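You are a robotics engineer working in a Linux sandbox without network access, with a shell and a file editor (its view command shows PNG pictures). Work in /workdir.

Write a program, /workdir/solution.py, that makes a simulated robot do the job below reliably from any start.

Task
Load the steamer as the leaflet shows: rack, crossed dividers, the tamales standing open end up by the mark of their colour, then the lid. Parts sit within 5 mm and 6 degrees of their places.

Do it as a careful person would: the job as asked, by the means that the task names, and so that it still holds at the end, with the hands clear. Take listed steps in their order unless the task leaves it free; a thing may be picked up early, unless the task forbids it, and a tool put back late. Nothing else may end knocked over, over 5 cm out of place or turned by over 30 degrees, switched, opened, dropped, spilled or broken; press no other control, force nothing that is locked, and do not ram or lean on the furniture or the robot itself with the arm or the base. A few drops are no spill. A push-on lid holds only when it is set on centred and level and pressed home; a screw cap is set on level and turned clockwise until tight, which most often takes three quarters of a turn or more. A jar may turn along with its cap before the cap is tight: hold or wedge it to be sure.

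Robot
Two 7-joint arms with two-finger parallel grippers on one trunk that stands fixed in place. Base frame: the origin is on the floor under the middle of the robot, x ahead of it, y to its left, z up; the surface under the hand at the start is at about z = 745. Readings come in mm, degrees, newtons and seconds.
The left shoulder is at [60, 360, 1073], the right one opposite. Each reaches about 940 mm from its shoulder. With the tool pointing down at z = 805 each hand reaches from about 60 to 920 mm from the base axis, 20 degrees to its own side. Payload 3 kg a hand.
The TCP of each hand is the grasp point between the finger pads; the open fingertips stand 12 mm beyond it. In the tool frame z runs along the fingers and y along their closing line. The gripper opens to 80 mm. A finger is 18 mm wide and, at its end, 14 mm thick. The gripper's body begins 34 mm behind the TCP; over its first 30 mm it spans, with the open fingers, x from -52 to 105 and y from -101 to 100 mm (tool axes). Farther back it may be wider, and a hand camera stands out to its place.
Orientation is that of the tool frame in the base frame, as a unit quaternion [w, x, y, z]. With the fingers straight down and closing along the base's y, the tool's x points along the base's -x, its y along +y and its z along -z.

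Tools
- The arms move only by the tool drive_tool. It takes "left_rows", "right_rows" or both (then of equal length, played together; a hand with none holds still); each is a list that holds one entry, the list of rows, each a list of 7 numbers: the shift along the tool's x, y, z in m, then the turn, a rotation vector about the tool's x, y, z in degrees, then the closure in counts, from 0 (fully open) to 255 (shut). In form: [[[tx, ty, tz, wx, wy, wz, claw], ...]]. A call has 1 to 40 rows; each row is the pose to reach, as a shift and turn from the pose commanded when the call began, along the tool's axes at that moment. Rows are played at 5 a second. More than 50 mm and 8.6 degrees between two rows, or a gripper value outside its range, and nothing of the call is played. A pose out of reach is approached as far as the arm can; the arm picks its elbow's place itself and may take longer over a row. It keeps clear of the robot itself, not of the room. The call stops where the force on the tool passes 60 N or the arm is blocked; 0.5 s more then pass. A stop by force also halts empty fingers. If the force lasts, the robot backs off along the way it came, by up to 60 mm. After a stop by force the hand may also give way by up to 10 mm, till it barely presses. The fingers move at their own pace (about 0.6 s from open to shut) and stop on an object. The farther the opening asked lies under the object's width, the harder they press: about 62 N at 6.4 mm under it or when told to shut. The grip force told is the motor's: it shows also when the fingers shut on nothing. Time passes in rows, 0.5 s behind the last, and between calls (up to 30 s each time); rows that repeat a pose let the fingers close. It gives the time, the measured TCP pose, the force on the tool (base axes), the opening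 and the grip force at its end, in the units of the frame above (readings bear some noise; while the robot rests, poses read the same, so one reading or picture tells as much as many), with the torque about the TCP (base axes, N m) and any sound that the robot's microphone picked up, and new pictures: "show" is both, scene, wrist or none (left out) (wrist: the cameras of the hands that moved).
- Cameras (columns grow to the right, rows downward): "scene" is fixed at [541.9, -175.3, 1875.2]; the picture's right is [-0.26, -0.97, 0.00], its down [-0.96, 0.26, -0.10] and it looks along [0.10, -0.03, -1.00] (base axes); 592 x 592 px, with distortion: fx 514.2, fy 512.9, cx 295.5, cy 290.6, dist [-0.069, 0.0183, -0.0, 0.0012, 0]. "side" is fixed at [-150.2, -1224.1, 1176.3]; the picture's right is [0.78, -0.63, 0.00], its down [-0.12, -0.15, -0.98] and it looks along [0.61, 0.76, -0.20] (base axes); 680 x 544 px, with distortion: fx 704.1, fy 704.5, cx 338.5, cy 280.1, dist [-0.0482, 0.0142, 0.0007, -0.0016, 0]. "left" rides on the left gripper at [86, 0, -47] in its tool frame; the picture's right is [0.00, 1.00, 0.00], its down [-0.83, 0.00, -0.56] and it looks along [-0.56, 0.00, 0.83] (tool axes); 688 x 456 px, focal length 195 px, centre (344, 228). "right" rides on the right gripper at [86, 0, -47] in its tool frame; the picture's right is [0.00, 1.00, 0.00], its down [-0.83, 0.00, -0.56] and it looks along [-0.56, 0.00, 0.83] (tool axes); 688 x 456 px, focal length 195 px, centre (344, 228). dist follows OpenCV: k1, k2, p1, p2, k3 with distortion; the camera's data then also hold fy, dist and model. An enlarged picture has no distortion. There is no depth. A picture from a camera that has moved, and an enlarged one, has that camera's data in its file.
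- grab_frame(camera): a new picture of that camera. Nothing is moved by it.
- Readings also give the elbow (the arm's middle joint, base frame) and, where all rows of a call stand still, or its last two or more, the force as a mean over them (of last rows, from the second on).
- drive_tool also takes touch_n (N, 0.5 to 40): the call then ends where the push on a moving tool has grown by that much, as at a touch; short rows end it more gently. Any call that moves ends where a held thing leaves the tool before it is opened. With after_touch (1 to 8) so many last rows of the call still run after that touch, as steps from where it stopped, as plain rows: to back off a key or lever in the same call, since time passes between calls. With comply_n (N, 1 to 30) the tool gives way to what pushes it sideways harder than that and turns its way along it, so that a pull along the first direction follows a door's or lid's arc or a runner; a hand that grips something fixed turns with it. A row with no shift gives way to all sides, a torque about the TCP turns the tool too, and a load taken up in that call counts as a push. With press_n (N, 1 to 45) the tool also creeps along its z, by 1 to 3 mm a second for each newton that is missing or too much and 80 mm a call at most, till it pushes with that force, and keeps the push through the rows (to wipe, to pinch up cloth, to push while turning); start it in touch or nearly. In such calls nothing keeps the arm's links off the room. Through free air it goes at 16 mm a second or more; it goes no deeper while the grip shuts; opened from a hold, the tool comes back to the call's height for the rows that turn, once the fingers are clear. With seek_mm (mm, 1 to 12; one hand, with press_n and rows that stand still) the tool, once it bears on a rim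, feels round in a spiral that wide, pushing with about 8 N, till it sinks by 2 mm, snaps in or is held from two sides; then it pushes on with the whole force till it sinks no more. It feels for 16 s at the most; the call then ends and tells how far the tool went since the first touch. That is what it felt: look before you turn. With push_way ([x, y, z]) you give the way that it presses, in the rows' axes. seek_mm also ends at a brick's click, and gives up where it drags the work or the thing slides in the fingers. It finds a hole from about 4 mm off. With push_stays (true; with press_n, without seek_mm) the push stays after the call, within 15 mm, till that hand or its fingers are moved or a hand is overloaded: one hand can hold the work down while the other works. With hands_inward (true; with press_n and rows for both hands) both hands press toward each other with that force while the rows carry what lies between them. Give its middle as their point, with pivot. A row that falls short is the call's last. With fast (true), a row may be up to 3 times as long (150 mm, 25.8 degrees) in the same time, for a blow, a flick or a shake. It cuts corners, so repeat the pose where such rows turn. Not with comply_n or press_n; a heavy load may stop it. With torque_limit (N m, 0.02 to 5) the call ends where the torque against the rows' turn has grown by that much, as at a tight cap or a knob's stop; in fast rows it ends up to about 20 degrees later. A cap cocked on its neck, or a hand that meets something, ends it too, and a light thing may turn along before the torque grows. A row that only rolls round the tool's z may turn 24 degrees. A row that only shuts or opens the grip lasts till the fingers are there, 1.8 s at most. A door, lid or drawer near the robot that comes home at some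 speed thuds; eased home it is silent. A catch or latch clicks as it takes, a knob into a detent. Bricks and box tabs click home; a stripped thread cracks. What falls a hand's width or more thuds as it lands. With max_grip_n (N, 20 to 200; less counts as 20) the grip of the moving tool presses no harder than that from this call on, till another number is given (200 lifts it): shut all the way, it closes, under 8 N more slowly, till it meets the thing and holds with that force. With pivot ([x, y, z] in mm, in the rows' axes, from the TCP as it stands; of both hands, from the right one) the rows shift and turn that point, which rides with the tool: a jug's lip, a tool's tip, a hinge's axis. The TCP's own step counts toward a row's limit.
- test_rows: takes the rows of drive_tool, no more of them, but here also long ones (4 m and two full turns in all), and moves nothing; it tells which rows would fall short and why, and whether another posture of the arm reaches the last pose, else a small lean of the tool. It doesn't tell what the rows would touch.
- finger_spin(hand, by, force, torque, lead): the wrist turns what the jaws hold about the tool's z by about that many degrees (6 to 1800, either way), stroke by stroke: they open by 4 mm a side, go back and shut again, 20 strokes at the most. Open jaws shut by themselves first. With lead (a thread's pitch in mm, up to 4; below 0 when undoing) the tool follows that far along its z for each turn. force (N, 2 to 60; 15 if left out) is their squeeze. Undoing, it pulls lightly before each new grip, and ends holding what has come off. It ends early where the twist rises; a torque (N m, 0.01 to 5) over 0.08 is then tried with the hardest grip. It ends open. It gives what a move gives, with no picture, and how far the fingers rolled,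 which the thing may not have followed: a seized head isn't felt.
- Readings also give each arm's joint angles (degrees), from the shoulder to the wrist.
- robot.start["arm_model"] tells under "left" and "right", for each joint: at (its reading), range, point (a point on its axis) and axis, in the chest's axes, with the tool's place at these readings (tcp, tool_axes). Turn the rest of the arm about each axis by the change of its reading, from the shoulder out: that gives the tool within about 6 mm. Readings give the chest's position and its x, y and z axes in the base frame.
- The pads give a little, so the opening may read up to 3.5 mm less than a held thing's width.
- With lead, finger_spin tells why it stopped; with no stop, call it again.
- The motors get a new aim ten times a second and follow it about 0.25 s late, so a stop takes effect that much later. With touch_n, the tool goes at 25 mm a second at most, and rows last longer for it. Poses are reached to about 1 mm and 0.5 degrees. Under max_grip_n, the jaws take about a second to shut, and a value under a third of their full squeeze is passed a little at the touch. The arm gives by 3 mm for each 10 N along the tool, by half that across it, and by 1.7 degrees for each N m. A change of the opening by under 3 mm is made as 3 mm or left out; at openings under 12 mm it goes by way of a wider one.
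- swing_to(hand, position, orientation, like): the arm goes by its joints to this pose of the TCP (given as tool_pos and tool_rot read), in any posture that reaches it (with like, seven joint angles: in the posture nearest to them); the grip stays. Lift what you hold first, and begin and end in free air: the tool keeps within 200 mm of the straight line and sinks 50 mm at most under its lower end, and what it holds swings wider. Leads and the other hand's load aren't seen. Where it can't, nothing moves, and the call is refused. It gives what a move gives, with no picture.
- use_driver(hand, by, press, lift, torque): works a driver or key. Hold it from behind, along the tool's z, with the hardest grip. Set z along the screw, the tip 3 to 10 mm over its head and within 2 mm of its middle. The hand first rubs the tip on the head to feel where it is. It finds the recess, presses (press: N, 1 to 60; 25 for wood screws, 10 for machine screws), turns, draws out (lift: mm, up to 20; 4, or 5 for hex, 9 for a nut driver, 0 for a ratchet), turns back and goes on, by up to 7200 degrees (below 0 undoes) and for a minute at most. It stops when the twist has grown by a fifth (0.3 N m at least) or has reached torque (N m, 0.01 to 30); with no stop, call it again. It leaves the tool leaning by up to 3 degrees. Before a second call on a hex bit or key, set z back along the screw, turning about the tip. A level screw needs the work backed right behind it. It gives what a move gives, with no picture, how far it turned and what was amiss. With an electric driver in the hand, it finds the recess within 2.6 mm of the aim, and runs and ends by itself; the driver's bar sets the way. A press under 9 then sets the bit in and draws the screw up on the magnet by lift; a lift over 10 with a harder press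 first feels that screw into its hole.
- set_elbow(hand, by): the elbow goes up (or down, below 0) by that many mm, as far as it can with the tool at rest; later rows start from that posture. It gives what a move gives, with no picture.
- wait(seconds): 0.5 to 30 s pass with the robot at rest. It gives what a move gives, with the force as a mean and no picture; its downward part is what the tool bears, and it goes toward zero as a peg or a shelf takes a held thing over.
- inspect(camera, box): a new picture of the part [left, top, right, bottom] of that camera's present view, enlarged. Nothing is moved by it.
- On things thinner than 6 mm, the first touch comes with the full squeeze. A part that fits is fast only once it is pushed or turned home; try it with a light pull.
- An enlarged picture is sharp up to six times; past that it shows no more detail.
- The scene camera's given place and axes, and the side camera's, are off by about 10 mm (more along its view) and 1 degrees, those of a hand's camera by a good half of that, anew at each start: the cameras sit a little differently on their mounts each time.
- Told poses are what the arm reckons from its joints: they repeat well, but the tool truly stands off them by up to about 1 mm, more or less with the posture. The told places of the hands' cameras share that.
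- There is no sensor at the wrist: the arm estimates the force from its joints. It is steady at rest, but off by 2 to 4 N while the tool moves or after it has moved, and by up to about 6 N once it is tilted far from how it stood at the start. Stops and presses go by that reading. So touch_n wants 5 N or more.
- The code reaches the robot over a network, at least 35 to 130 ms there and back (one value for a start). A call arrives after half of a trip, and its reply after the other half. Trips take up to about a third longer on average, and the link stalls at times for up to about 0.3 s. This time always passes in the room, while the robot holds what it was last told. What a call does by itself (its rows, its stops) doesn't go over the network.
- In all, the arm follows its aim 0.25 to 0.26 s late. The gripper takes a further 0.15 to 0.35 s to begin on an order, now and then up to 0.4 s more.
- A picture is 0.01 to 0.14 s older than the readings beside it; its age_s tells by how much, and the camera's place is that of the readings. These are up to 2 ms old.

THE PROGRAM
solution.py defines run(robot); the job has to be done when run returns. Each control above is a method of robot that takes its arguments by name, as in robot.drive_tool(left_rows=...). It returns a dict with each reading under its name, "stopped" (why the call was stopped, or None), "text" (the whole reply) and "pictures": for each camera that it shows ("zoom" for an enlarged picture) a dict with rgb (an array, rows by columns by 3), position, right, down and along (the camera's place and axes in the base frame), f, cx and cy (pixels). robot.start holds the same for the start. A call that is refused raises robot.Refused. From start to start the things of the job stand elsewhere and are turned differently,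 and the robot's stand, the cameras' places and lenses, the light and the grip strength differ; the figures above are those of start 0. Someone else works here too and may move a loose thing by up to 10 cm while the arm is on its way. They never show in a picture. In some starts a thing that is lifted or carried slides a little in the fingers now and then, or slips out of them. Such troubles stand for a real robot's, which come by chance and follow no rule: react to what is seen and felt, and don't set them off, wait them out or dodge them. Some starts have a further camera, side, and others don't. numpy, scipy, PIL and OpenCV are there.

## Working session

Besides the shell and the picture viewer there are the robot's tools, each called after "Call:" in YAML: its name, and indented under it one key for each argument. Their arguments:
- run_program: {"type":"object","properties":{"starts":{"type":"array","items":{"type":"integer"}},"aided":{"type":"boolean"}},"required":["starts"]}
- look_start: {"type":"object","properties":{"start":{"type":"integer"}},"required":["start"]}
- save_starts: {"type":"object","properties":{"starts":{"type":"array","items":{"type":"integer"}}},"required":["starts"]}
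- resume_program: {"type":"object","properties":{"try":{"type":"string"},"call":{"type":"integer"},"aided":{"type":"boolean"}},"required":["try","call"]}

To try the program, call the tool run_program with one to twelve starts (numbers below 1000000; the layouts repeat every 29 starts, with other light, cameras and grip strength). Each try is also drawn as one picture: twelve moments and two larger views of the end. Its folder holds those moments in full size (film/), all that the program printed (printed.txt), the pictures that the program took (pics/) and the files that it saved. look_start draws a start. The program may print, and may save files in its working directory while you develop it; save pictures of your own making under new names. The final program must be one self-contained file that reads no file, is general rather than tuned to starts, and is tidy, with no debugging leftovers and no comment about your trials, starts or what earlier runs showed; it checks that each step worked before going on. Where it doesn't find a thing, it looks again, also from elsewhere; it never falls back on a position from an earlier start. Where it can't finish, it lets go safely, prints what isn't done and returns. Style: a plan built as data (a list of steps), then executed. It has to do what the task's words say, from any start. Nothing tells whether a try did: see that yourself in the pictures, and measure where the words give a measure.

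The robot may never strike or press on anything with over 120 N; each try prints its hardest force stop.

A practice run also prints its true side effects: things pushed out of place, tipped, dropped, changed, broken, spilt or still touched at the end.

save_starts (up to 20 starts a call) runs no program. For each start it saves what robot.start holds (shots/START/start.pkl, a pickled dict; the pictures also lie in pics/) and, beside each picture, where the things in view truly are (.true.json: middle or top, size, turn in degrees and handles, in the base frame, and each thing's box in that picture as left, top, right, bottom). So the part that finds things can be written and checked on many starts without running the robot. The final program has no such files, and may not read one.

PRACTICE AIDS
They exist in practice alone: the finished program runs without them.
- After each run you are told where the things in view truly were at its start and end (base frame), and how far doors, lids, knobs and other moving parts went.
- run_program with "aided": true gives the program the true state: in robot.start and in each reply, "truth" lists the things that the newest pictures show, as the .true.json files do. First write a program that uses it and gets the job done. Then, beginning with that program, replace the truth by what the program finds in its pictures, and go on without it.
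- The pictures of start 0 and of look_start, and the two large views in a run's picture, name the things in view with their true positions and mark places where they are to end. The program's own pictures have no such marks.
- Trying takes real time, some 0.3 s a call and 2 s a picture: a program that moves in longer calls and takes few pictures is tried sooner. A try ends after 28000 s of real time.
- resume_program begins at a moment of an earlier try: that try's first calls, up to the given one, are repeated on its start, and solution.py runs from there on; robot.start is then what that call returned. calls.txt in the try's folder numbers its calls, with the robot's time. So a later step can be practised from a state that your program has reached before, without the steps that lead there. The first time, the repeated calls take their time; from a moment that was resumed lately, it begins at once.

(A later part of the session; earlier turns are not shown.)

```bash
cd /workdir/runs; for r in 020_start61 020_start90 021_start36 021_start61 021_start90 023_start36 023_start90 024_start36 024_start61 024_start90; do echo "# $r"; grep -v '^  !' $r/printed.txt | cut -c1-60 | head -14 | tr '\n' ';'; echo; done; tail -2 024_start61/printed.txt | cut -c1-600;  tail -22 024_start61/solution.py | cut -c1-200
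```

```text
# 020_start61
full (0.0, 35.2, 7.7) [(20.1, 0.1, 9.3), (0.0, 35.6, 10.9), ;
# 020_start90
full (0.0, 48.1, 5.3) [(20.0, 0.1, 6.9), (0.0, 48.0, 8.5), (;
# 021_start36
k 1.062 full (0.0, 41.4);g 23.6 23.3/42 23.3/0 23.3/0 23.3/0;g 23.0 17.4/22 22.9/0 22.9/0 22.9/0;r 22.4 23.7/10 23.7/10 23.7/10 23.7/10;p 21.8 22.9/15 17.0/27 22.2/0 22.2/0;y 21.2 16.3/24 21.5/0 21.5/0 21.5/0;y 20.4 21.1/20 18.9/6 20.7/0 20.7/0;0;
# 021_start61
k 1.025 full (0.0, 35.2);0 1 B g 3.8 off 0.8 34 True [(17.7, 21.4), (23.5, 0.1)];1 2 A g 3.7 off -0.4 34 True [(19.7, 29.6), (22.8, 0.1)];2 7 A g 3.2 off -1.0 38 True [(18.4, 20.1), (23.8, 0.1)];3 2 A g 3.5 off -0.9 34 True [(20.1, 29.7), (22.8, 0.0)];4 0 A g 3.7 off 0.1 34 True [(17.7, 21.0), (23.1, 0.1)];5 0 B g 3.7 off 0.1 34 True [(22.4, 41.5), (22.8, 0.1)];18;
# 021_start90
k 1.025 full (0.0, 48.4);0 1 B g 3.0 off -0.9 34 True [(18.1, 25.0), (23.1, 0.1)];1 2 B g 2.3 off 1.3 38 True [(18.3, 24.2), (24.8, 0.0)];2 3 A g 3.9 off 1.2 34 True [(17.4, 27.3), (22.8, 0.5)];3 0 B g 3.1 off 0.2 34 True [(21.0, 43.8), (23.1, 0.0)];4 1 A g 2.2 off 0.6 42 True [(19.0, 25.8), (24.4, 0.0)];5 1 B g 3.0 off 0.3 42 True [(17.6, 24.4), (23.9, 0.2)];14;
# 023_start36
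# 023_start90
shut 31.2/63;32.8 1.0s 33.2/0 33.2/0 33.2/0 | 32.6 1.0s 32.3/0 32.3/0 32.; green tamal 35.8/0 ['time_s: 158.8', 'fingers rolled: -6.0';; green tamal 35.4/0 ['time_s: 175.6', 'fingers rolled: -60.0;; red tamal 35.6/0 ['time_s: 191.9', 'fingers rolled: 6.0', ';
# 024_start36
dith 17.4/20S 23.3/0 23.3/0;m100 23.7/0S 23.7/1 23.7/0;marg 27.8/0 17.8/21S 24.1/0 24.1/0;ramp 20.7/37S 23.7/0 23.7/0;dith 17.8/19S 23.3/0 23.3/0;ramp 17.8/21S 24.1/0 24.1/0;near 28.9/0 17.8/22S 23.7/0 23.7/0;over 25.2/1 24.8/1 24.8/1;m100 17.8/21S 24.1/0 24.1/0;{'near': [6, 1], 'marg': [7, 1], 'm20': [6, 0], 'm100': [7, ;
# 024_start61
dith 17.7/21S 22.4/0 22.4/0;dith 17.7/21S 23.1/0 23.1/0;near 28.2/1 17.7/22S 22.1/0 22.1/0;marg 26.9/0 22.4/0S 22.4/0 22.4/0;off 17.7/22S 23.1/0 23.1/0;over 19.0/22 23.8/0 23.8/0;m100 17.0/18S 22.4/0 22.4/0;off 17.3/21S 22.4/0 22.4/0;marg 26.9/0 21.1/36 22.4/0 22.4/0;ramp 16.7/18S 22.8/0 22.8/0;{'near': [3, 1], 'marg': [3, 2], 'm20': [3, 0], 'm100': [3, ;
# 024_start90
m100 22.5/0S 22.5/0 22.5/0;ramp 23.0/49S 22.8/0 22.8/1;near 28.8/0 17.4/26S 22.5/0 22.5/0;off 17.6/30S 22.8/0 22.8/0;ramp 22.8/0S 22.8/0 22.8/0;m20 21.6/53 22.8/0 22.8/0;off 16.8/25S 22.7/0 22.7/0;dith 22.4/0S 22.4/0 22.4/0;near 28.4/0 16.7/24S 22.8/0 22.8/0;over 23.8/0 23.8/0 23.8/0;{'near': [4, 2], 'marg': [5, 0], 'm20': [4, 1], 'm100': [4, ;
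ramp 16.7/18S 22.8/0 22.8/0
{'near': [3, 1], 'marg': [3, 2], 'm20': [3, 0], 'm100': [3, 1], 'off': [3, 2], 'over': [3, 1], 'dith': [2, 2], 'ramp': [4, 1]}
             m100=lambda: row([c - 4], max_grip_n=100),
             off=lambda: row([c - 4]),
             over=lambda: row([c - 6, c - 2.9], dx=1.2),
             dith=lambda: row([c - 4 + .3 * (i % 2) for i in range(10)], dx=.01),
             ramp=lambda: row(np.linspace(42, c - 4, 30)))
    stat = {k: [0, 0] for k in P}
    for side in ('right', 'left'):
      arm = job.use(side); arm.robot = R
      for t in [t for t in b.things if 'tamal' in t.name and apply(inv(b.pose), place_of(t.pose))[1] * MIRROR[side] < 0 and lean_of(t.pose) < 5]:
        cc, p = best_holds(b, side, t, t.pose[None], t.from_above(10,0), 44, 0)
        live = [k for k in P if stat[k][1] < 2]
        if cc[0] == np.inf or not live: continue
        arm.open_to(42); arm.travel(b, p[0]); arm.settle(p[0])
        for i in range(16):
            k = min(live, key=lambda k: stat[k][0] + rng.random()); off = 3 if k == 'off' else rng.normal(0, .4); o = []
            arm.opening = rng.uniform(38, 42); arm.drive([arm.aim, arm.aim, p[0] @ shift(y=off)], max_grip_n=200)
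            P[k](); o += [rd(R.wait(seconds=s)) for s in (.5, 1)]
            jump = o[-1][1] < 1.5; stat[k][0] += 1; stat[k][1] += jump; s = k + ' ' + ' '.join('%.1f/%.0f%s' % x for x in o); note(s)
            if jump: print(s); break
        arm.opening = 42; row([42] * 3, max_grip_n=200)
      arm.rise(b)
    print(stat)
```

```bash
cd /workdir && ls && wc -l src/* dev/*.py && cat build.sh && cat src/00_header.py src/10_geometry.py src/20_things.py
```

```text
build.sh
dev
mont.py
pics
runs
shots
solution.py
src
start0
v
    19 src/00_header.py
    98 src/10_geometry.py
    56 src/15_edges.py
   315 src/20_things.py
   243 src/30_planner.py
   127 src/40_arm.py
   204 src/50_view.py
   210 src/60_eyes.py
   242 src/80_job.py
    53 dev/base0.py
    24 dev/c1.py
     6 dev/c2.py
    19 dev/dbg_lean.py
    74 dev/dims.py
    24 dev/e1.py
    34 dev/e2.py
    28 dev/e3.py
     8 dev/ed.py
    39 dev/fake.py
    23 dev/layouts.py
    53 dev/lib.py
    68 dev/log.py
    18 dev/moves.py
    14 dev/names.py
    27 dev/plan_all.py
    41 dev/room.py
    19 dev/s1.py
    31 dev/s2.py
    21 dev/s3.py
    15 dev/s4.py
    18 dev/s5.py
    18 dev/s6.py
     7 dev/s7.py
     7 dev/show.py
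    61 dev/stub.py
     8 dev/t.py
    22 dev/truthworld.py
    20 dev/x1.py
     5 dev/x2.py
    34 dev/x3.py
    23 dev/x4.py
  2376 total
#!/bin/bash
# build.sh stub | dev | final
cd /workdir
case $1 in
stub) cat src/[0-5]*.py dev/truthworld.py dev/stub.py src/80_job.py dev/log.py > solution.py;;
dev) cat src/*.py dev/truthworld.py dev/log.py $2 > solution.py;;
final) cat src/*.py > solution.py;;
esac
python3 -c "import ast;ast.parse(open('solution.py').read())"; wc -l solution.py
python3 dev/names.py
"""Load the tamal steamer: rack, crossed dividers, twelve tamales and the lid.

The plan is a list of steps (make_plan). Each step looks at its thing, chooses
an arm and a grasp that keep clear of everything else, carries the thing, and
looks again to see that it sits where it should.
"""
from collections import namedtuple
from contextlib import suppress
from itertools import chain

import cv2
import numpy as np
from numpy.linalg import inv, norm
from scipy.optimize import least_squares
from scipy.spatial.transform import Rotation


class Setback(Exception):
    """Something did not go as planned: look again and try anew."""


# ---------------------------------------------------------------------------
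# Poses (4 x 4 matrices) and shapes, in mm and degrees
# ---------------------------------------------------------------------------

UP = np.array([0.0, 0.0, 1.0])


def shift(x=0.0, y=0.0, z=0.0):
    pose = np.eye(4)
    pose[:3, 3] = x, y, z
    return pose


def turn(x=0.0, y=0.0, z=0.0):
    """The turn by a rotation vector."""
    pose = np.eye(4)
    pose[:3, :3] = cv2.Rodrigues(np.radians([x, y, z]))[0]
    return pose


def turn_of(pose):
    return Rotation.from_matrix(pose[:3, :3]).as_rotvec(degrees=True)


def place_of(poses):
    return poses[..., :3, 3]


def lean_of(poses):
    """The angle between a pose's z axis and the vertical."""
    return np.degrees(np.arccos(np.clip(poses[..., 2, 2], -1, 1)))


def heading(vector):
    return np.degrees(np.arctan2(vector[1], vector[0]))


def raised(poses, by):
    return shift(z=by) @ poses


def moved_to(pose, place):
    return shift(*(np.asarray(place) - place_of(pose))) @ pose


def gap(pose, other):
    return norm(place_of(pose) - place_of(other), axis=-1)


def apply(pose, points):
    return np.asarray(points) @ pose[:3, :3].T + pose[:3, 3]


def dot(vectors, others):
    return np.einsum("...i,...i", vectors, others)


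def unit(vectors):
    return vectors / np.maximum(np.sqrt(dot(vectors, vectors)), 1e-9)[..., None]


def wrapped(angle, middle=0.0):
    return (angle - middle + 180) % 360 - 180 + middle


def grid(*axes):
    """All combinations of the values given, one in a row."""
    return np.stack(np.meshgrid(*axes, indexing="ij"), -1).reshape(-1, len(axes)).astype(float)


def ring(radius, z, angles):
    """Points on level circles about the z axis."""
    angles = np.radians(angles)
    return np.stack(np.broadcast_arrays(radius * np.cos(angles), radius * np.sin(angles), z), -1)


def tool_pose(place, yaw, tilt=0.0):
    """Fingers down, then tilted about their closing line; above 0 the camera's side rises."""
    return shift(*place) @ turn(z=yaw) @ turn(y=180 + tilt)


def signed_distance(beyond):
    return norm(np.maximum(beyond, 0), axis=-1) + np.minimum(beyond.max(-1), 0)


def box(xs, ys, zs):
    """A solid, as the function that tells how far points are from it."""
    low, high = np.transpose([xs, ys, zs])
    return lambda points: signed_distance(np.maximum(low - points, points - high))


def cylinder(radius, zs, bore=-np.inf):
    def distance(points):
        flat = np.stack([np.hypot(points[:, 0], points[:, 1]), points[:, 2]], -1)
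        return signed_distance(np.maximum((bore, zs[0]) - flat, flat - (radius, zs[1])))
    return distance


# ---------------------------------------------------------------------------
# The things. Their proportions are given here; their scale is measured.
# A thing's frame has its origin in the middle of its foot, with z upward.
# ---------------------------------------------------------------------------

FINGERTIP = 12.0
WORK_HEIGHT = 745.0

Grasp = namedtuple("Grasp", "hold width cost")  # hold: the tool's pose in the thing's frame
Seat = namedtuple("Seat", "x y z yaw")          # a place in the pot, turned about its axis


class Thing:
    height = radius = 0.0
    solids = ()
    spins = np.arange(0, 360, 10)  # turns about its axis that leave it the same
    stretches = (np.eye(3),)       # ways in which it may be out of round
    slip = (8, 0, 6, 0, 10, 0)     # by what shifts and turns of the tool it may give in the fingers
    sway = (8, 8, 4, 3, 3, 3)      # and by what it may come to rest off the place where it is let go
    roughness = 0.4                # how far its true edges stray from those given here
    least_likeness = 0.25          # in pictures: below this it is not there,
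    sure_likeness = 0.35           # above this it is
    falls = (0.0,)                 # heights over its place at which it may be let go
    fall_cost = 0.0                # for each mm
    pace = 7                       # mm a row at which it is lowered
    feelers = ((0, 0, 0),)         # shifts and turns with which it is tried, where it sticks
    tolerance = (5, 6)             # how far off its place it may sit, and by what angle

    def __init__(self, name, scale, pose=None):
        self.name, self.pose, self.scale = name, pose, scale
        self.in_pot = None         # its pose in the pot's frame, once it sits there
        self.stretch = np.eye(3)

    def play(self):
        """By what shifts and turns it is sought round the pose at which it is expected."""
        return 10, 10, 0, 0, 0, 0

    def distance(self, points):
        own = apply(inv(self.pose), points) / self.scale
        return self.scale * np.min([solid(own) for solid in self.solids], axis=0)

    @property
    def extent(self):
        """No part of it is farther from its middle."""
        return self.scale * (self.radius + self.height / 2)

    @property
    def frame(self):
        """Its axes, at its middle."""
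        return moved_to(self.pose, self.middle(self.pose))

    def middle(self, poses):
        return place_of(poses) + poses[..., :3, 2] * self.scale * self.height / 2

    def hull(self, margin=0.0):
        """Points round the thing's foot and top."""
        heights = [[-margin], [self.scale * self.height + margin]]
        rims = ring(self.scale * self.radius + margin, heights, range(0, 360, 30))
        return apply(self.pose, rims).reshape(-1, 3)

    def is_at(self, place):
        off = inv(place) @ self.pose
        angle = lean_of(off) if len(self.spins) > 2 else min(norm(turn_of(off @ turn(z=by))) for by in self.spins)
        return norm(self.middle(self.pose) - self.middle(place)) < self.tolerance[0] and angle < self.tolerance[1]

    def is_under(self, pose):
        return norm((place_of(pose) - place_of(self.pose))[:2]) < self.scale * self.radius

    def from_above(self, depth, tilt, x=0.0):
        """The hold whose pads cover the top of the thing to this depth."""
        pinch = tool_pose((x, 0, self.scale * self.height - depth / 2), 0, tilt)
        return pinch @ shift(z=depth / 2 * np.cos(np.radians(tilt)) - FINGERTIP)


class Hand(Thing):
    """The robot's own hand, in the tool's frame. Its edges are those of the black pads."""
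    radius = 170.0

    def __init__(self, pose, width):
        super().__init__("hand", 1.0, pose)
        self.half = width / 2
        self.solids = [box((-24, 24), (-103, 103), (-130, -34))]
        for side in (np.array([1, 1]), np.array([-1, -1])):
            self.solids += [box((-10, 10), sorted(side * np.add(ys, self.half)), zs)
                            for ys, zs in (((0, 15), (-8, 12)), ((3, 26), (-34, -8)))]

    def hull(self, margin=0.0):
        return apply(self.pose, grid((-1, 1), (-1, 1), (-1, 1)) * np.add((9, self.half + 14, 12), margin))

    def edges(self, eye):
        front, back, root, tip, x = self.half + 1, self.half + 9.3, -7.2, 7.75, 9.0
        pad = np.concatenate([
            edges_of(*stretch((x, back, root), (x, back, tip - 1), 12), (0, -1, 0), DARKER),
            edges_of(*stretch((x, back - 0.6, root), (-x, back - 0.6, root), 12), (0, -1, 0), DARKER),
            edges_of(*stretch((x, front, tip), (x, back - 1, tip), 8), (0, 0, -1), DARKER),
            edges_of(*stretch((-x, front, root), (-x, back - 1, root), 8), (1, 0, 0), DARKER)])
        return np.concatenate([pad, pad * [1, -1, 1]])


class Pot(Thing):
    """Its handles lie along x."""
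    height, radius = 150.0, 85.5
    solids = (cylinder(85.5, (0, 150), bore=82),
              box((82, 118), (-29, 29), (0, 116)), box((-118, -82), (-29, 29), (0, 116)))
    marks = {"green": -45, "red": 45, "pink": 135, "yellow": 225}
    mark_shades = {"green": (0, -1, 0.5), "red": (0, 1, 0.3), "pink": (0.2, 1, -0.2), "yellow": (0.2, 0.2, 1)}
    sway = (10, 10, 0, 0, 0, 6)
    shelf = 29.5                   # the height of the rack's plate in it
    seats = {"rack": Seat(0, 0, 3.5, 0), "lower divider": Seat(0, 0, shelf, 90),
             "upper divider": Seat(0, 0, shelf, 0), "lid": Seat(0, 0, 143, 0)}

    def play(self):
        return 10, 10, 0, 0, 0, 6

    def edges(self, eye):
        rim = tube(*circle(84.55, 150.25, range(0, 360, 8)), 2.33, eye, LIGHTER)
        rim[norm(rim[:, 0, :2], axis=1) > 84.55, 3] = UNLIKE
        parts = [rim]
        for colour, middle in self.marks.items():
            ends, span = middle + np.array([-20.1, 20.1]), middle + np.linspace(-14, 14, 5)
            for radius, foot, outward in ((81.9, 131, -1), (85.5, 125.2, 1)):
                sides = ring(radius, np.linspace(foot + 2, 142, 5)[:, None], ends)
                mark = [edges_of(sides, UP, ring(1, 0, ends + [90, -90]), self.mark_shades[colour]),
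                        edges_of(*circle(radius, foot, span), UP, self.mark_shades[colour])]
                parts.append(facing(np.concatenate(mark), eye, outward))
        return np.concatenate(parts)

    def place(self, seat):
        x, y, z, yaw = seat
        return self.pose @ turn(z=yaw) @ shift(*self.scale * np.array([x, y, z]))


class Rack(Thing):
    height, radius = 52.0, 75.0
    solids = (cylinder(75, (0, 26)), cylinder(7.5, (0, 52)))
    sway = (8, 8, 4, 3, 3, 0)
    falls, fall_cost = np.arange(54, 92, 1.5), 1.0  # the hand is wider than the pot

    def edges(self, eye):
        return np.concatenate([disc(75.15, 27.5, 48), tube(*stretch(30 * UP, 52 * UP, 6), 7.3, eye, DARKER)])

    def grasps(self, pose):
        return [Grasp(self.from_above(9, tilt), 14 * self.scale, 0) for tilt in range(0, 42, 3)]


class Divider(Thing):
    """It stands along x."""
    height, radius = 93.0, 81.0
    solids = (box((-81, 81), (-1.2, 1.2), (0, 93)),)
    spins, slip = (0, 180), (20, 0, 16, 0, 10, 0)
    least_likeness, sure_likeness = 0.15, 0.27
    falls, fall_cost = (1.0, 3.0, 5.0, 8.0, 12.0, 16.0, 22.0), 0.2
    pace, feelers = 3, ((0, 0, 0), (0, 1, 0), (0, -1, 0), (0, 0, 0.8), (0, 0, -0.8), (1.2, 0, 0), (-1.2, 0, 0))

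    def play(self):
        return 6, 4, 0, 3, 0, 2

    def edges(self, eye):
        lines = [((81, 0, 93), (8, 0, 93), 9), ((81, 0, 0), (81, 0, 93), 9)]
        half = np.concatenate([stretch(*line)[0] for line in lines])
        along = np.repeat([stretch(*line)[1] for line in lines], 9, axis=0)
        return np.concatenate([tube(half * [side, 1, 1], along, 1.1, eye) for side in (-1, 1)]
                              + [edges_of(*stretch((-81, 0, 0), (81, 0, 0), 16), UP)])

    def grasps(self, pose):
        return [Grasp(self.from_above(13, tilt, x), 2.0, abs(x) / 12)
                for tilt in sorted(range(-20, 35, 5), key=abs) for x in (-13, 13, -26, 26, -40, 40, -54, 54)]


class Lid(Thing):
    height, radius = 42.0, 88.0
    solids = (cylinder(88, (0, 14)), cylinder(55, (0, 24)), cylinder(16, (0, 42)))
    sway, falls = (8, 8, 4, 3, 3, 0), (-1.0,)

    def edges(self, eye):
        return np.concatenate([disc(88.2, 11.1, 36), disc(77.6, 11.7, 24),
                               facing(disc(15.25, 42.6, 30, DARKER), eye * [1, 1, 0], -1)])

    def grasps(self, pose):
        return [Grasp(self.from_above(13, tilt), 30 * self.scale, 0) for tilt in range(0, 36, 4)]


class Tamal(Thing):
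    height, radius = 103.0, 16.5
    solids = (cylinder(16.5, (0, 78)), cylinder(14, (0, 91)), cylinder(12.5, (0, 103)))
    shades = {"green": (0, -0.28, 0.84), "red": (0, 1.05, 1.03), "pink": (0, 0.69, 0.47), "yellow": (0, 0.29, 1.21)}
    stretches = [(turn(z=angle) @ np.diag([1.11, 0.92, 1, 1]) @ turn(z=-angle))[:3, :3]
                 for angle in range(0, 180, 30)]
    sway, tolerance = (0, 0, 0, 16, 16, 0), (8, 8)
    roughness, least_likeness, sure_likeness = 0.9, 0.17, 0.27
    falls, fall_cost = (2.0, 3.5, 5.0, 7.0, 9.5, 12.0, 14.0, 17.0), 0.5

    def __init__(self, colour, scale):
        super().__init__(colour + " tamal", scale)
        self.colour = colour

    @property
    def fallen(self):
        return lean_of(self.pose) > 12

    def play(self):
        return super().play() if lean_of(self.pose) < 4 else (6, 6, 6, 14, 14, 0)

    def edges(self, eye):
        eye = eye @ inv(self.stretch)
        shade, front = self.shades[self.colour], heading(eye)
        heights, radii = np.array([(16, 15.6), (26, 16.3), (36, 16.3), (56, 16.3), (63, 16.4),
                                   (70, 16.2), (77, 15.8), (84, 15.0)]).T
        flanks = tube(np.outer(heights, UP), UP, radii, eye)
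        string = tube(*circle(16, 48.5, front + np.linspace(-65, 65, 6)), 1.2, eye, (1, 0, -0.3))
        near = front + np.linspace(-60, 60, 5)
        far = near + 180
        mouth = edges_of(*circle(11.5, 97, near), ring(1, 1, far), DARKER)
        parts = [flanks, string, mouth, spots(ring(16, [[30], [58], [68]], near[1:4]), shade)]
        if unit(eye - 97 * UP)[2] > 0.5:  # the filling shows
            parts += [edges_of(*circle(7.5, 93.5, far), ring(1, 0, near), LIGHTER), spots(ring(3, 94, far[::2]), shade)]
        if self.fallen:  # its foot shows
            parts.append(edges_of(*circle(12.5, 1, near if eye[2] > 0 else far), 50 * UP - ring(12, 0, near)))
        edges = np.concatenate(parts)
        edges[:, :3] = edges[:, :3] @ self.stretch
        return edges

    def grasps(self, pose):
        if lean_of(pose) < 12:
            return [Grasp(self.from_above(10, tilt), 26 * self.scale, 0)
                    for tilt in sorted(range(-25, 40, 5), key=abs)]
        return [Grasp(tool_pose((0, 0, z * self.scale), 0, side * tilt) @ shift(z=-3),
                      32 * self.scale, 0) for z, tilt, side in grid((46, 58), range(40, 130, 8), (-1, 1))]


class Table(Thing):
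    """The table with the furniture round it. Its frame lies over it, as high as the board."""
    radius = 450.0
    top = ((-273, 400), (-435, 435), (-800, -10))
    solids = (box((-276, 600), (459, 1200), (-800, 1200)),    # fridge
              box((-90, 600), (-1200, -436), (-800, 175)),    # counter
              box((108, 400), (170, 440), (-10, 140)),        # tub
              box((140, 400), (-260, 260), (-10, 100)),       # leaflet
              box((190, 400), (-260, 260), (-10, 400)),
              box((105, 400), (-433, -180), (-10, 60)))       # cloth

    def hull(self, margin=0.0):
        return apply(self.pose, grid((-280, 110), (-450, 450), (0, margin)))

    def edges(self, eye):
        (front, _), (right, left), (_, z) = self.top
        corners = [(0, right, z), (front, right, z), (front, 0, z), (front, left, z), (100, left, z)]
        return border(corners, 15, (0, 1, 1))


class Bench(Thing):
    """The board with all that stands on it. Its frame lies between the dividers' stands, x ahead."""
    radius = 400.0
    board = ((-220.8, 88.5), (-366.5, 364), (-9.5, 0))
    cups = grid((-197, -130), (-311, -244, -177, 177, 244, 311), (0,))
    slots = {"lower divider": 132.7, "upper divider": -132.7}
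    stands = grid((-55, 55), list(slots.values()), (0,))

    def __init__(self, table, scale):
        super().__init__("board", scale, table.pose)
        self.table, self.things = table, []

    def hull(self, margin=0.0):
        return self.table.hull(margin)

    def edges(self, eye):
        return border(grid(*self.board[:2], [0])[[0, 1, 3, 2, 0]], 24)

    def named(self, name):
        return [thing for thing in self.things if thing.name == name]

    @property
    def pot(self):
        return self.named("pot")[0]

    def follow_pot(self):
        for thing in self.things:
            if thing.in_pot is not None:
                thing.pose = self.pot.pose @ thing.in_pot

    def at(self, x, y, z=0.0):
        return self.pose @ shift(*self.scale * np.array([x, y, z]))

    def level(self, height):
        return self.pose[2, 3] + self.scale * height

    def ground(self, places):
        """The points on the board, the table or the rack in the pot right under these places."""
        own = apply(inv(self.pose), places) * [1, 1, 0]
        own[..., 2] = np.where(box(*self.board)(own / self.scale) > 0, Table.top[2][1], 0)
        for rack in self.named("rack"):
            over = norm((places - place_of(rack.pose))[..., :2], axis=-1) < rack.scale * rack.radius
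            own[..., 2] = np.where(over & (rack.in_pot is not None), self.scale * Pot.shelf, own[..., 2])
        return apply(self.pose, own)

    def distance(self, points, near, without=(), flat=True):
        """How far points are from all solids (flat: board and table too); exact up to `near`."""
        own = apply(inv(self.pose), points)
        found = self.table.distance(points)
        if flat:
            found = np.minimum(found, box(*Table.top)(apply(inv(self.table.pose), points)))
        low = own[:, 2] < 35 + near
        on_board = own[low] / self.scale
        cup, stand = cylinder(23, (0, 22)), box((-12, 12), (-10, 10), (0, 32))
        fixtures = [cup(on_board - at) for at in self.cups]
        fixtures += [stand(on_board - at) for at in self.stands]
        fixtures += [box(*self.board)(on_board)] if flat else []
        found[low] = np.minimum(found[low], self.scale * np.min(fixtures, axis=0))
        for thing in self.things:
            if thing not in without:
                close = norm(points - thing.middle(thing.pose), axis=-1) < thing.extent + near
                found[close] = np.minimum(found[close], thing.distance(points[close]))
        return found
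```

```bash
cd /workdir && cat src/30_planner.py src/40_arm.py
```

```text
# ---------------------------------------------------------------------------
# Choosing arms, grasps and ways. "Room" is a distance from an obstacle or a
# joint's limit, in units of the least that is safe: 1 or more will do.
# ---------------------------------------------------------------------------

SHOULDERS = {"left": np.array([60.0, 360.0, 1073.0]), "right": np.array([60.0, -360.0, 1073.0])}
MIRROR = {"left": -1, "right": 1}  # the way in which an arm's joints count
UPPER_ARM, FOREARM, FOREARM_KINK, WRIST_OFFSET, HAND_LENGTH = 326.6, 392.8, 12.1, 88.0, 207.0
ROLL_MIDDLE, ROLL_RANGE = -45.0, 164.0
AMPLE_ROOM = 5.0
APPROACH_PLAY, RELEASE_PLAY = 14.0, 4.0  # how much wider than the thing the fingers open

Posture = namedtuple("Posture", "room roll balls")
Move = namedtuple("Move", "cost side grasp pick")


def hand_balls(opening):
    """Balls that cover the hand: x, y, z in the tool's frame, radius and safe distance."""
    def balls(xs, ys, z, radius=0, safe=3):
        return grid(xs, ys, [z], [radius], [safe])

    parts = []
    for z, thickness, count in ((12, 14.5, 6), (3, 14.5, 2), (-6, 14.5, 2), (-12, 18.3, 2),
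                                (-18, 22, 2), (-24, 26, 2)):
        across = opening / 2 + np.linspace(0, thickness, count)
        parts.append(balls(np.linspace(-9, 9, count + 1), np.r_[across, -across], z, safe=1.3))
    for z, half, count in ((-34, 19, 27), (-45, 24, 27), (-70, 29, 9), (-100, 31, 3)):
        parts.append(balls((-half, half), np.linspace(-103, 103, count), z))
    parts += [balls([0], np.linspace(-103, 103, 11), -34), balls((-9, 9), (-103, 103), -34),
              balls((-40, -46, -52), np.linspace(-20, 20, 6), -47), balls([-52], (-20, 0, 20), -84),
              balls([93], [0], -65.5, 20, 4), balls((45, 65), [0], -80, 16, 4),
              balls([0], [0], -130, 48, 6), balls([0], [0], -185, 50, 6),
              balls([0], [0], -240, 52, 6)]
    return np.concatenate(parts)


def posture(side, tools):
    """How the arm stands, elbow up, at each of the tool's poses."""
    shoulder, along = SHOULDERS[side], tools[:, :3, 2]
    back = place_of(tools) - HAND_LENGTH * along
    forearm = unit(unit(back - shoulder) - 0.3 * UP)
    for _ in range(4):
        out = unit(forearm - along * dot(forearm, along)[:, None])
        wrist = back - WRIST_OFFSET * out
        span, line = norm(wrist - shoulder, axis=-1), unit(wrist - shoulder)
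        over = unit(UP - line * line[:, 2:])
        cosine = (FOREARM ** 2 + span ** 2 - UPPER_ARM ** 2) / (2 * FOREARM * span)
        dip = np.arccos(np.clip(cosine, -1, 1))[:, None] + np.radians(FOREARM_KINK)
        forearm = line * np.cos(dip) - over * np.sin(dip)
    hinge, x_axis = np.cross(out, along), tools[:, :3, 0]
    twist = np.degrees(np.arccos(np.clip(dot(hinge, np.cross(over, line)), -1, 1)))
    bend = np.degrees(np.arccos(np.clip(dot(forearm, along), -1, 1)))
    roll = wrapped(heading([-dot(out, x_axis), MIRROR[side] * dot(hinge, x_axis)]), ROLL_MIDDLE)
    room = np.min([(UPPER_ARM + FOREARM - span) / 8, (span - 230) / 20, (120 - twist) / 15,
                   (bend - 9) / 4, (ROLL_RANGE - abs(roll - ROLL_MIDDLE)) / 7], axis=0)
    bulge = MIRROR[side] * hinge
    links = ((wrist, 56), (wrist + 80 * bulge, 50), (wrist + 70 * bulge - 100 * forearm, 42),
             (wrist - 200 * forearm, 62), (wrist - 300 * forearm, 66))
    balls = np.stack([np.c_[at, np.tile([radius, 10], (len(at), 1))] for at, radius in links], 1)
    return Posture(room, roll, balls)


def room_at(bench, side, tools, opening, without=()):
    """The room of arm and hand at each of the tool's poses."""
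    room, _, arm = posture(side, tools)
    hand = hand_balls(opening)
    reached = np.flatnonzero(room > 0.5)
    for first in range(0, len(reached), 200):
        some = reached[first:first + 200]
        balls = np.concatenate([np.tile(hand, (len(some), 1, 1)), arm[some]], axis=1)
        balls[:, :len(hand), :3] = (hand[:, :3] @ tools[some, :3, :3].transpose(0, 2, 1)
                                    + place_of(tools[some])[:, None])
        points, radius, safe = np.split(balls.reshape(-1, 5), [3, 4], axis=1)
        free = bench.distance(points, (radius + AMPLE_ROOM * safe)[:, 0], without)[:, None] - radius
        room[some] = np.minimum(room[some], (free / safe).reshape(len(some), -1).min(axis=1))
    return np.minimum(room, AMPLE_ROOM)


def best_holds(bench, side, thing, poses, hold, opening, clear_level, least_room=1.0):
    """For each pose of the thing: the cost and the tool's pose of the best way to hold it so.

    The arm also has to reach the height at which the thing's foot is at clear_level.
    """
    spins = np.array([turn(z=angle) for angle in thing.spins])
    tools = (poses[:, None] @ spins @ hold).reshape(-1, 4, 4)
    lifted = tools.copy()
    lifted[:, 2, 3] += np.repeat(np.maximum(clear_level - poses[:, 2, 3], 0), len(spins))
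    handy = (abs(tools[:, 2, 1]) < 0.3) & (lean_of(tools) > 120)
    room = np.where(handy, posture(side, lifted).room, 0)
    fit = room >= least_room
    room[fit] = np.minimum(room[fit], room_at(bench, side, tools[fit], opening, [thing]))
    costs = ((180 - lean_of(tools)) / 30) ** 2 + 20 * tools[:, 2, 1] ** 2
    costs = np.where(room >= least_room, costs + 6 / np.maximum(room, least_room) ** 2, np.inf)
    best = costs.reshape(len(poses), -1).argmin(axis=1) + len(spins) * np.arange(len(poses))
    return costs[best], tools[best]


def best_release(bench, side, thing, targets, grasp, least_room=1.0):
    """The cost, the target and the tool's pose of the best way to set a held thing down."""
    options = [(cost + thing.fall_cost * fall, pose, raised(pose, fall))
               for pose, cost, falls in targets for fall in falls]
    extra, poses, released = map(np.array, zip(*options))
    costs, tools = best_holds(bench, side, thing, released, grasp.hold,
                              grasp.width + RELEASE_PLAY, bench.level(Pot.height + 10), least_room)
    best = np.argmin(costs + extra)
    return costs[best] + extra[best], poses[best], tools[best]


def best_moves(bench, thing, poses, targets):
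    """For each pose of the thing, the best move from there to one of the targets."""
    moves = [Move(np.inf, None, None, None)] * len(poses)
    for side in SHOULDERS if targets and len(poses) else ():
        for grasp in thing.grasps(poses[0]):
            costs, picks = best_holds(bench, side, thing, np.array(poses), grasp.hold,
                                      grasp.width + APPROACH_PLAY, bench.level(Tamal.height + 10))
            if any(costs + grasp.cost < [move.cost for move in moves]):
                onward = best_release(bench, side, thing, targets, grasp)[0]
                moves = [Move(cost, side, grasp, pick) if cost < move.cost else move
                         for move, cost, pick in zip(moves, costs + grasp.cost + onward, picks)]
    return moves


def free_spots(bench, tamal, lying):
    """Poses in which a tamal may be set down on the bare board."""
    spots = [bench.at(x, y) for x, y in grid(range(-195, 30, 27), range(-300, 301, 20))]
    length = tamal.scale * tamal.height
    if lying:
        flat = shift(z=tamal.scale * tamal.radius) @ turn(y=90) @ shift(z=-length / 2)
        spots = [spot @ turn(z=yaw) @ flat for spot in spots[::3] for yaw in range(0, 360, 20)]
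    axes = np.array([apply(spot, np.outer(np.linspace(0, length, 6), UP)) for spot in spots])
    axes[..., 2] = bench.level(24)
    free = bench.distance(axes.reshape(-1, 3), 60, [tamal], flat=False).reshape(len(spots), -1)
    return [spot for spot, least in zip(spots, free.min(axis=1)) if least > 30]


def stages(bench, thing, place):
    """Lists of targets: the thing's place, then spots from which a new grasp reaches the list before."""
    targets = [(place, 0.0, thing.falls)]
    yield targets
    for lying in (False, True) if isinstance(thing, Tamal) else ():
        spots = free_spots(bench, thing, lying)
        onward = best_moves(bench, thing, spots, targets)
        targets = [(spot, then.cost, (1.0, 2.5)) for spot, then in zip(spots, onward) if then.cost < np.inf]
        yield targets


def next_move(bench, things, place):
    """Which of the things gets to the place with the fewest grasps, and by what first move."""
    for lists in zip(*(stages(bench, thing, place) for thing in things)):
        moves = [best_moves(bench, thing, [thing.pose], targets)[0] for thing, targets in zip(things, lists)]
        best = np.argmin([move.cost for move in moves])
        if moves[best].cost < np.inf:
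            return things[best], moves[best]
    raise Setback("no grasp brings the %s to its place" % things[0].name)


def next_release(bench, arm, place):
    """The target for a held thing, and its pose when it is let go; at worst it goes back."""
    for targets in chain(stages(bench, arm.held, place), [[(arm.origin, 0.0, (1.0,))]]):
        if targets:
            cost, target, tool = best_release(bench, arm.side, arm.held, targets, arm.grasp, 0.55)
            if cost < np.inf:
                return target, tool @ inv(arm.grasp.hold)
    raise Setback("the %s cannot be set down" % arm.held.name)


def loading_spot(bench):
    """Where the pot is within reach and lets the hand get at the dividers beside it."""
    pot, start = bench.pot, bench.pot.pose
    options = []
    for x, y in grid((-135, -150, -165), (-30, -15, 0, 15, 30)):
        goal = place_of(bench.at(x, y))
        way = np.linspace(place_of(start), goal, 6)[1:] + [0, 0, 60]
        if bench.distance(way, 130, [pot], flat=False).min() > 98 * pot.scale:
            pot.pose = moved_to(start, goal)
            cost = sum(best_moves(bench, part, [part.pose], [(pot.place(pot.seats[name]), 0.0, part.falls)])[0].cost
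                       for name in bench.slots for part in bench.named(name) if part.in_pot is None)
            options.append((cost + (-135 - x) / 12 + (y / 20) ** 2, pot.pose))
    pot.pose = start
    return min(options, key=lambda option: option[0], default=(np.inf, start))[1]


def best_slide(bench, goal):
    """The arm, and its pose on the pot's rim, that draws or pushes the pot straight to a goal."""
    pot = bench.pot
    way = place_of(goal) - place_of(pot.pose)
    rim = shift(83.75 * pot.scale) @ turn(z=90)
    tools = np.array([shift(*place_of(pot.pose)) @ turn(z=heading(way) + behind) @ rim
                      @ turn(z=flip) @ pot.from_above(18, tilt)
                      for behind, tilt, flip in grid((0, 180), (0, 15), (0, 180))])
    options = []
    for side in SHOULDERS:
        room = np.min([room_at(bench, side, by @ tools, 24, [pot])
                       for by in (shift(), shift(*way), shift(z=60))], axis=0)
        options += [(min(free, 3) - index / 8, side, tool)
                    for index, (free, tool) in enumerate(zip(room, tools)) if free >= 1]
    if not options:
        raise Setback("no hand gets at the pot's rim")
    return max(options, key=lambda option: option[0])[1:]


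def between(side, start, goal, shares):
    """The tool's poses on a straight way, turning the way round that the wrist allows."""
    ends = []
    for pose, roll in zip((start, goal), posture(side, np.array([start, goal])).roll):
        swing = unit(np.cross(-UP, pose[:3, 2])) * (180 - lean_of(pose))
        yaw = heading(-(turn(*-swing) @ pose)[:3, 0])
        yaw = wrapped(yaw, heading(place_of(pose) - SHOULDERS[side]) - MIRROR[side] * roll)
        ends.append(np.r_[place_of(pose), swing, yaw])
    mixed = ends[0] + np.outer(shares, ends[1] - ends[0])
    return np.array([shift(*m[:3]) @ turn(*m[3:6]) @ tool_pose((0, 0, 0), m[6]) for m in mixed])


def way_up(side, pose, level):
    """Poses that lead straight up to a level, but last toward the shoulder if reach ends."""
    top = raised(pose, max(level - pose[2, 3], 0))
    inward = unit((SHOULDERS[side] - place_of(top)) * [1, 1, 0])
    tops = np.array([shift(*inward * by) @ top for by in range(0, 61, 6)])
    first = np.argmax(posture(side, tops).room >= 0.9)
    if first == 0:
        return [top]
    return [raised(pose, max(level - 65 - pose[2, 3], 0)), tops[first]]


def way_across(bench, side, start, goal, opening, without):
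    """Poses that lead from start to goal, drawn toward the open front where room is short."""
    front = place_of(bench.at(-290, 170 if side == "left" else -100, 300))
    ways = []
    for share in (0, 0.15, 0.3, 0.5, 0.75, 1):
        corners = [start] + [shift(*share * (front - place_of(pose))) @ pose
                             for pose in (start, goal) if share] + [goal]
        poses = np.concatenate([between(side, a, b, np.linspace(0, 1, 20))
                                for a, b in zip(corners, corners[1:])])
        room = room_at(bench, side, poses, opening, without)
        if room.min() >= min(room[0], room[-1], 2.5) - 0.2:
            return corners[1:]
        ways.append((room.min(), corners[1:]))
    room, way = max(ways, key=lambda option: option[0])
    if room < 0.5:
        raise Setback("the arm has no free way")
    return way


# ---------------------------------------------------------------------------
# The arms
# ---------------------------------------------------------------------------

PINCH = 3.0


class Arm:
    def __init__(self, robot, side):
        self.robot, self.side = robot, side
        self.held = self.grasp = self.origin = None  # the thing in the hand, how, and where it was
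        self.read(robot.start)
        self.aim, self.opening = self.pose, self.width  # as asked; pose and width as measured
        self.parked = False

    def read(self, reply):
        w, x, y, z = reply[self.side + "_tool_rot"]
        self.pose = shift(*reply[self.side + "_tool_pos"])
        self.pose[:3, :3] = Rotation.from_quat([x, y, z, w]).as_matrix()
        self.width = reply[self.side + "_gripper_width"]
        self.squeeze = reply[self.side + "_finger_force"]
        self.elbow = np.array(reply[self.side + "_elbow"])
        if self.held:
            self.held.pose = self.pose @ inv(self.grasp.hold)

    def drive(self, poses, **options):
        """Play the poses as rows; tell whether they ran to their end."""
        claw = float(np.clip(255 * (1 - self.opening / 80), 0, 255))
        rows = [[*(place_of(step) / 1000).round(7).tolist(), *turn_of(step).round(4).tolist(), claw]
                for step in inv(self.aim) @ np.array(poses)]
        reply = self.robot.drive_tool(**{self.side + "_rows": [rows]}, **options)
        self.read(reply)
        self.aim = moved_to(poses[-1], place_of(self.pose)) if reply["stopped"] else poses[-1]
        self.parked = False
        return not reply["stopped"]

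    def try_go(self, goal, pace=45.0, **options):
        """Go straight to a pose, easing in and out, by `pace` mm a row at the most."""
        way = between(self.side, self.aim, goal, np.linspace(0, 1, 21))
        angle = 20 * max(norm(turn_of(step)) for step in inv(way[:-1]) @ way[1:])
        length = gap(self.aim, goal)
        count = int(max(1.5 * length / pace, 1.5 * angle / 8.2, np.sqrt(length / 3))) + 1
        if count > 40:
            return self.try_go(way[10], pace, **options) and self.try_go(goal, pace, **options)
        shares = np.arange(1, count + 1) / count
        done = self.drive(between(self.side, self.aim, goal, shares ** 2 * (3 - 2 * shares)), **options)
        # Rows start from the robot's own aim, which is not told: let the readings correct ours.
        miss = inv(self.aim) @ self.pose
        trust = 1.0 if norm(place_of(miss)) > 5 or norm(turn_of(miss)) > 2 else 0.25
        self.aim = self.aim @ shift(*trust * place_of(miss)) @ turn(*trust * turn_of(miss))
        return done

    def go(self, *goals, **options):
        for goal in goals:
            if not self.try_go(goal, **options):
                raise Setback("the %s hand met something" % self.side)
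            if gap(self.pose, goal) > 8:
                raise Setback("the %s hand fell short" % self.side)

    def settle(self, goal, within=0.5, **options):
        """Go to a pose until the tool, and what it holds, stand right over their places."""
        points = apply(inv(self.pose), self.held.hull()) if self.held else np.zeros((1, 3))
        for attempt in range(6):
            self.go(raised(goal, 0.6 * (attempt % 2)), **options)
            if norm((apply(self.pose, points) - apply(goal, points))[:, :2], axis=1).max() < within:
                return
            within += 0.05

    def open_to(self, width):
        if abs(width - self.opening) >= 3:
            self.opening = width
            self.drive([self.aim])

    def grip(self, width):
        """Shut on a rigid thing; tell whether it is there."""
        self.opening = 0
        self.drive([self.aim] * 2, max_grip_n=200)
        return abs(self.width - width) < min(4, 0.6 * width)

    def pinch(self, width):
        """Close on a soft thing just enough to lift it; tell whether it is there."""
        self.opening = width - PINCH
        self.drive([self.aim] * 2, max_grip_n=20)
        return self.holds()

    def holds(self):
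        return self.width > 0.8 and self.squeeze > 0.8

    def release(self):
        width = max(self.width, self.grasp.width if self.held else 0)
        self.held = None
        self.open_to(min(width + RELEASE_PLAY, 80))

    def lift_elbow(self):
        """Bring the elbow back up where it has swung aside."""
        shoulder = SHOULDERS[self.side]
        wrist = posture(self.side, self.pose[None]).balls[0, 0, :3]
        line = unit(wrist - shoulder)
        out = self.elbow - shoulder - line * dot(self.elbow - shoulder, line)
        top = unit(UP - line * line[2]) * norm(out)
        if norm(top - out) > 90:
            self.read(self.robot.set_elbow(hand=self.side, by=float(top[2] - out[2])))

    def travel_level(self, bench, pose):
        """The height of the tool at which it and its load pass over everything on the bench."""
        balls = hand_balls(self.width)
        lowest = np.min(apply(pose, balls[:, :3])[:, 2] - balls[:, 3])
        if self.held:
            lowest = min(lowest, apply(pose @ inv(self.pose), self.held.hull())[:, 2].min())
        return bench.level(Pot.height + 22) + pose[2, 3] - lowest

    def rise(self, bench):
        level = self.travel_level(bench, self.aim)
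        if level > self.aim[2, 3] + 3:
            self.go(*way_up(self.side, self.aim, level), pace=30)

    def travel(self, bench, goal):
        """Go up, across and straight down to a pose."""
        self.rise(bench)
        *down, over = way_up(self.side, goal, self.travel_level(bench, goal))
        for corner in way_across(bench, self.side, self.aim, over, self.width, [self.held]):
            self.go(corner)
            self.lift_elbow()
        if gap(over, goal) > 0.5:
            self.go(*down, goal, pace=25)
```

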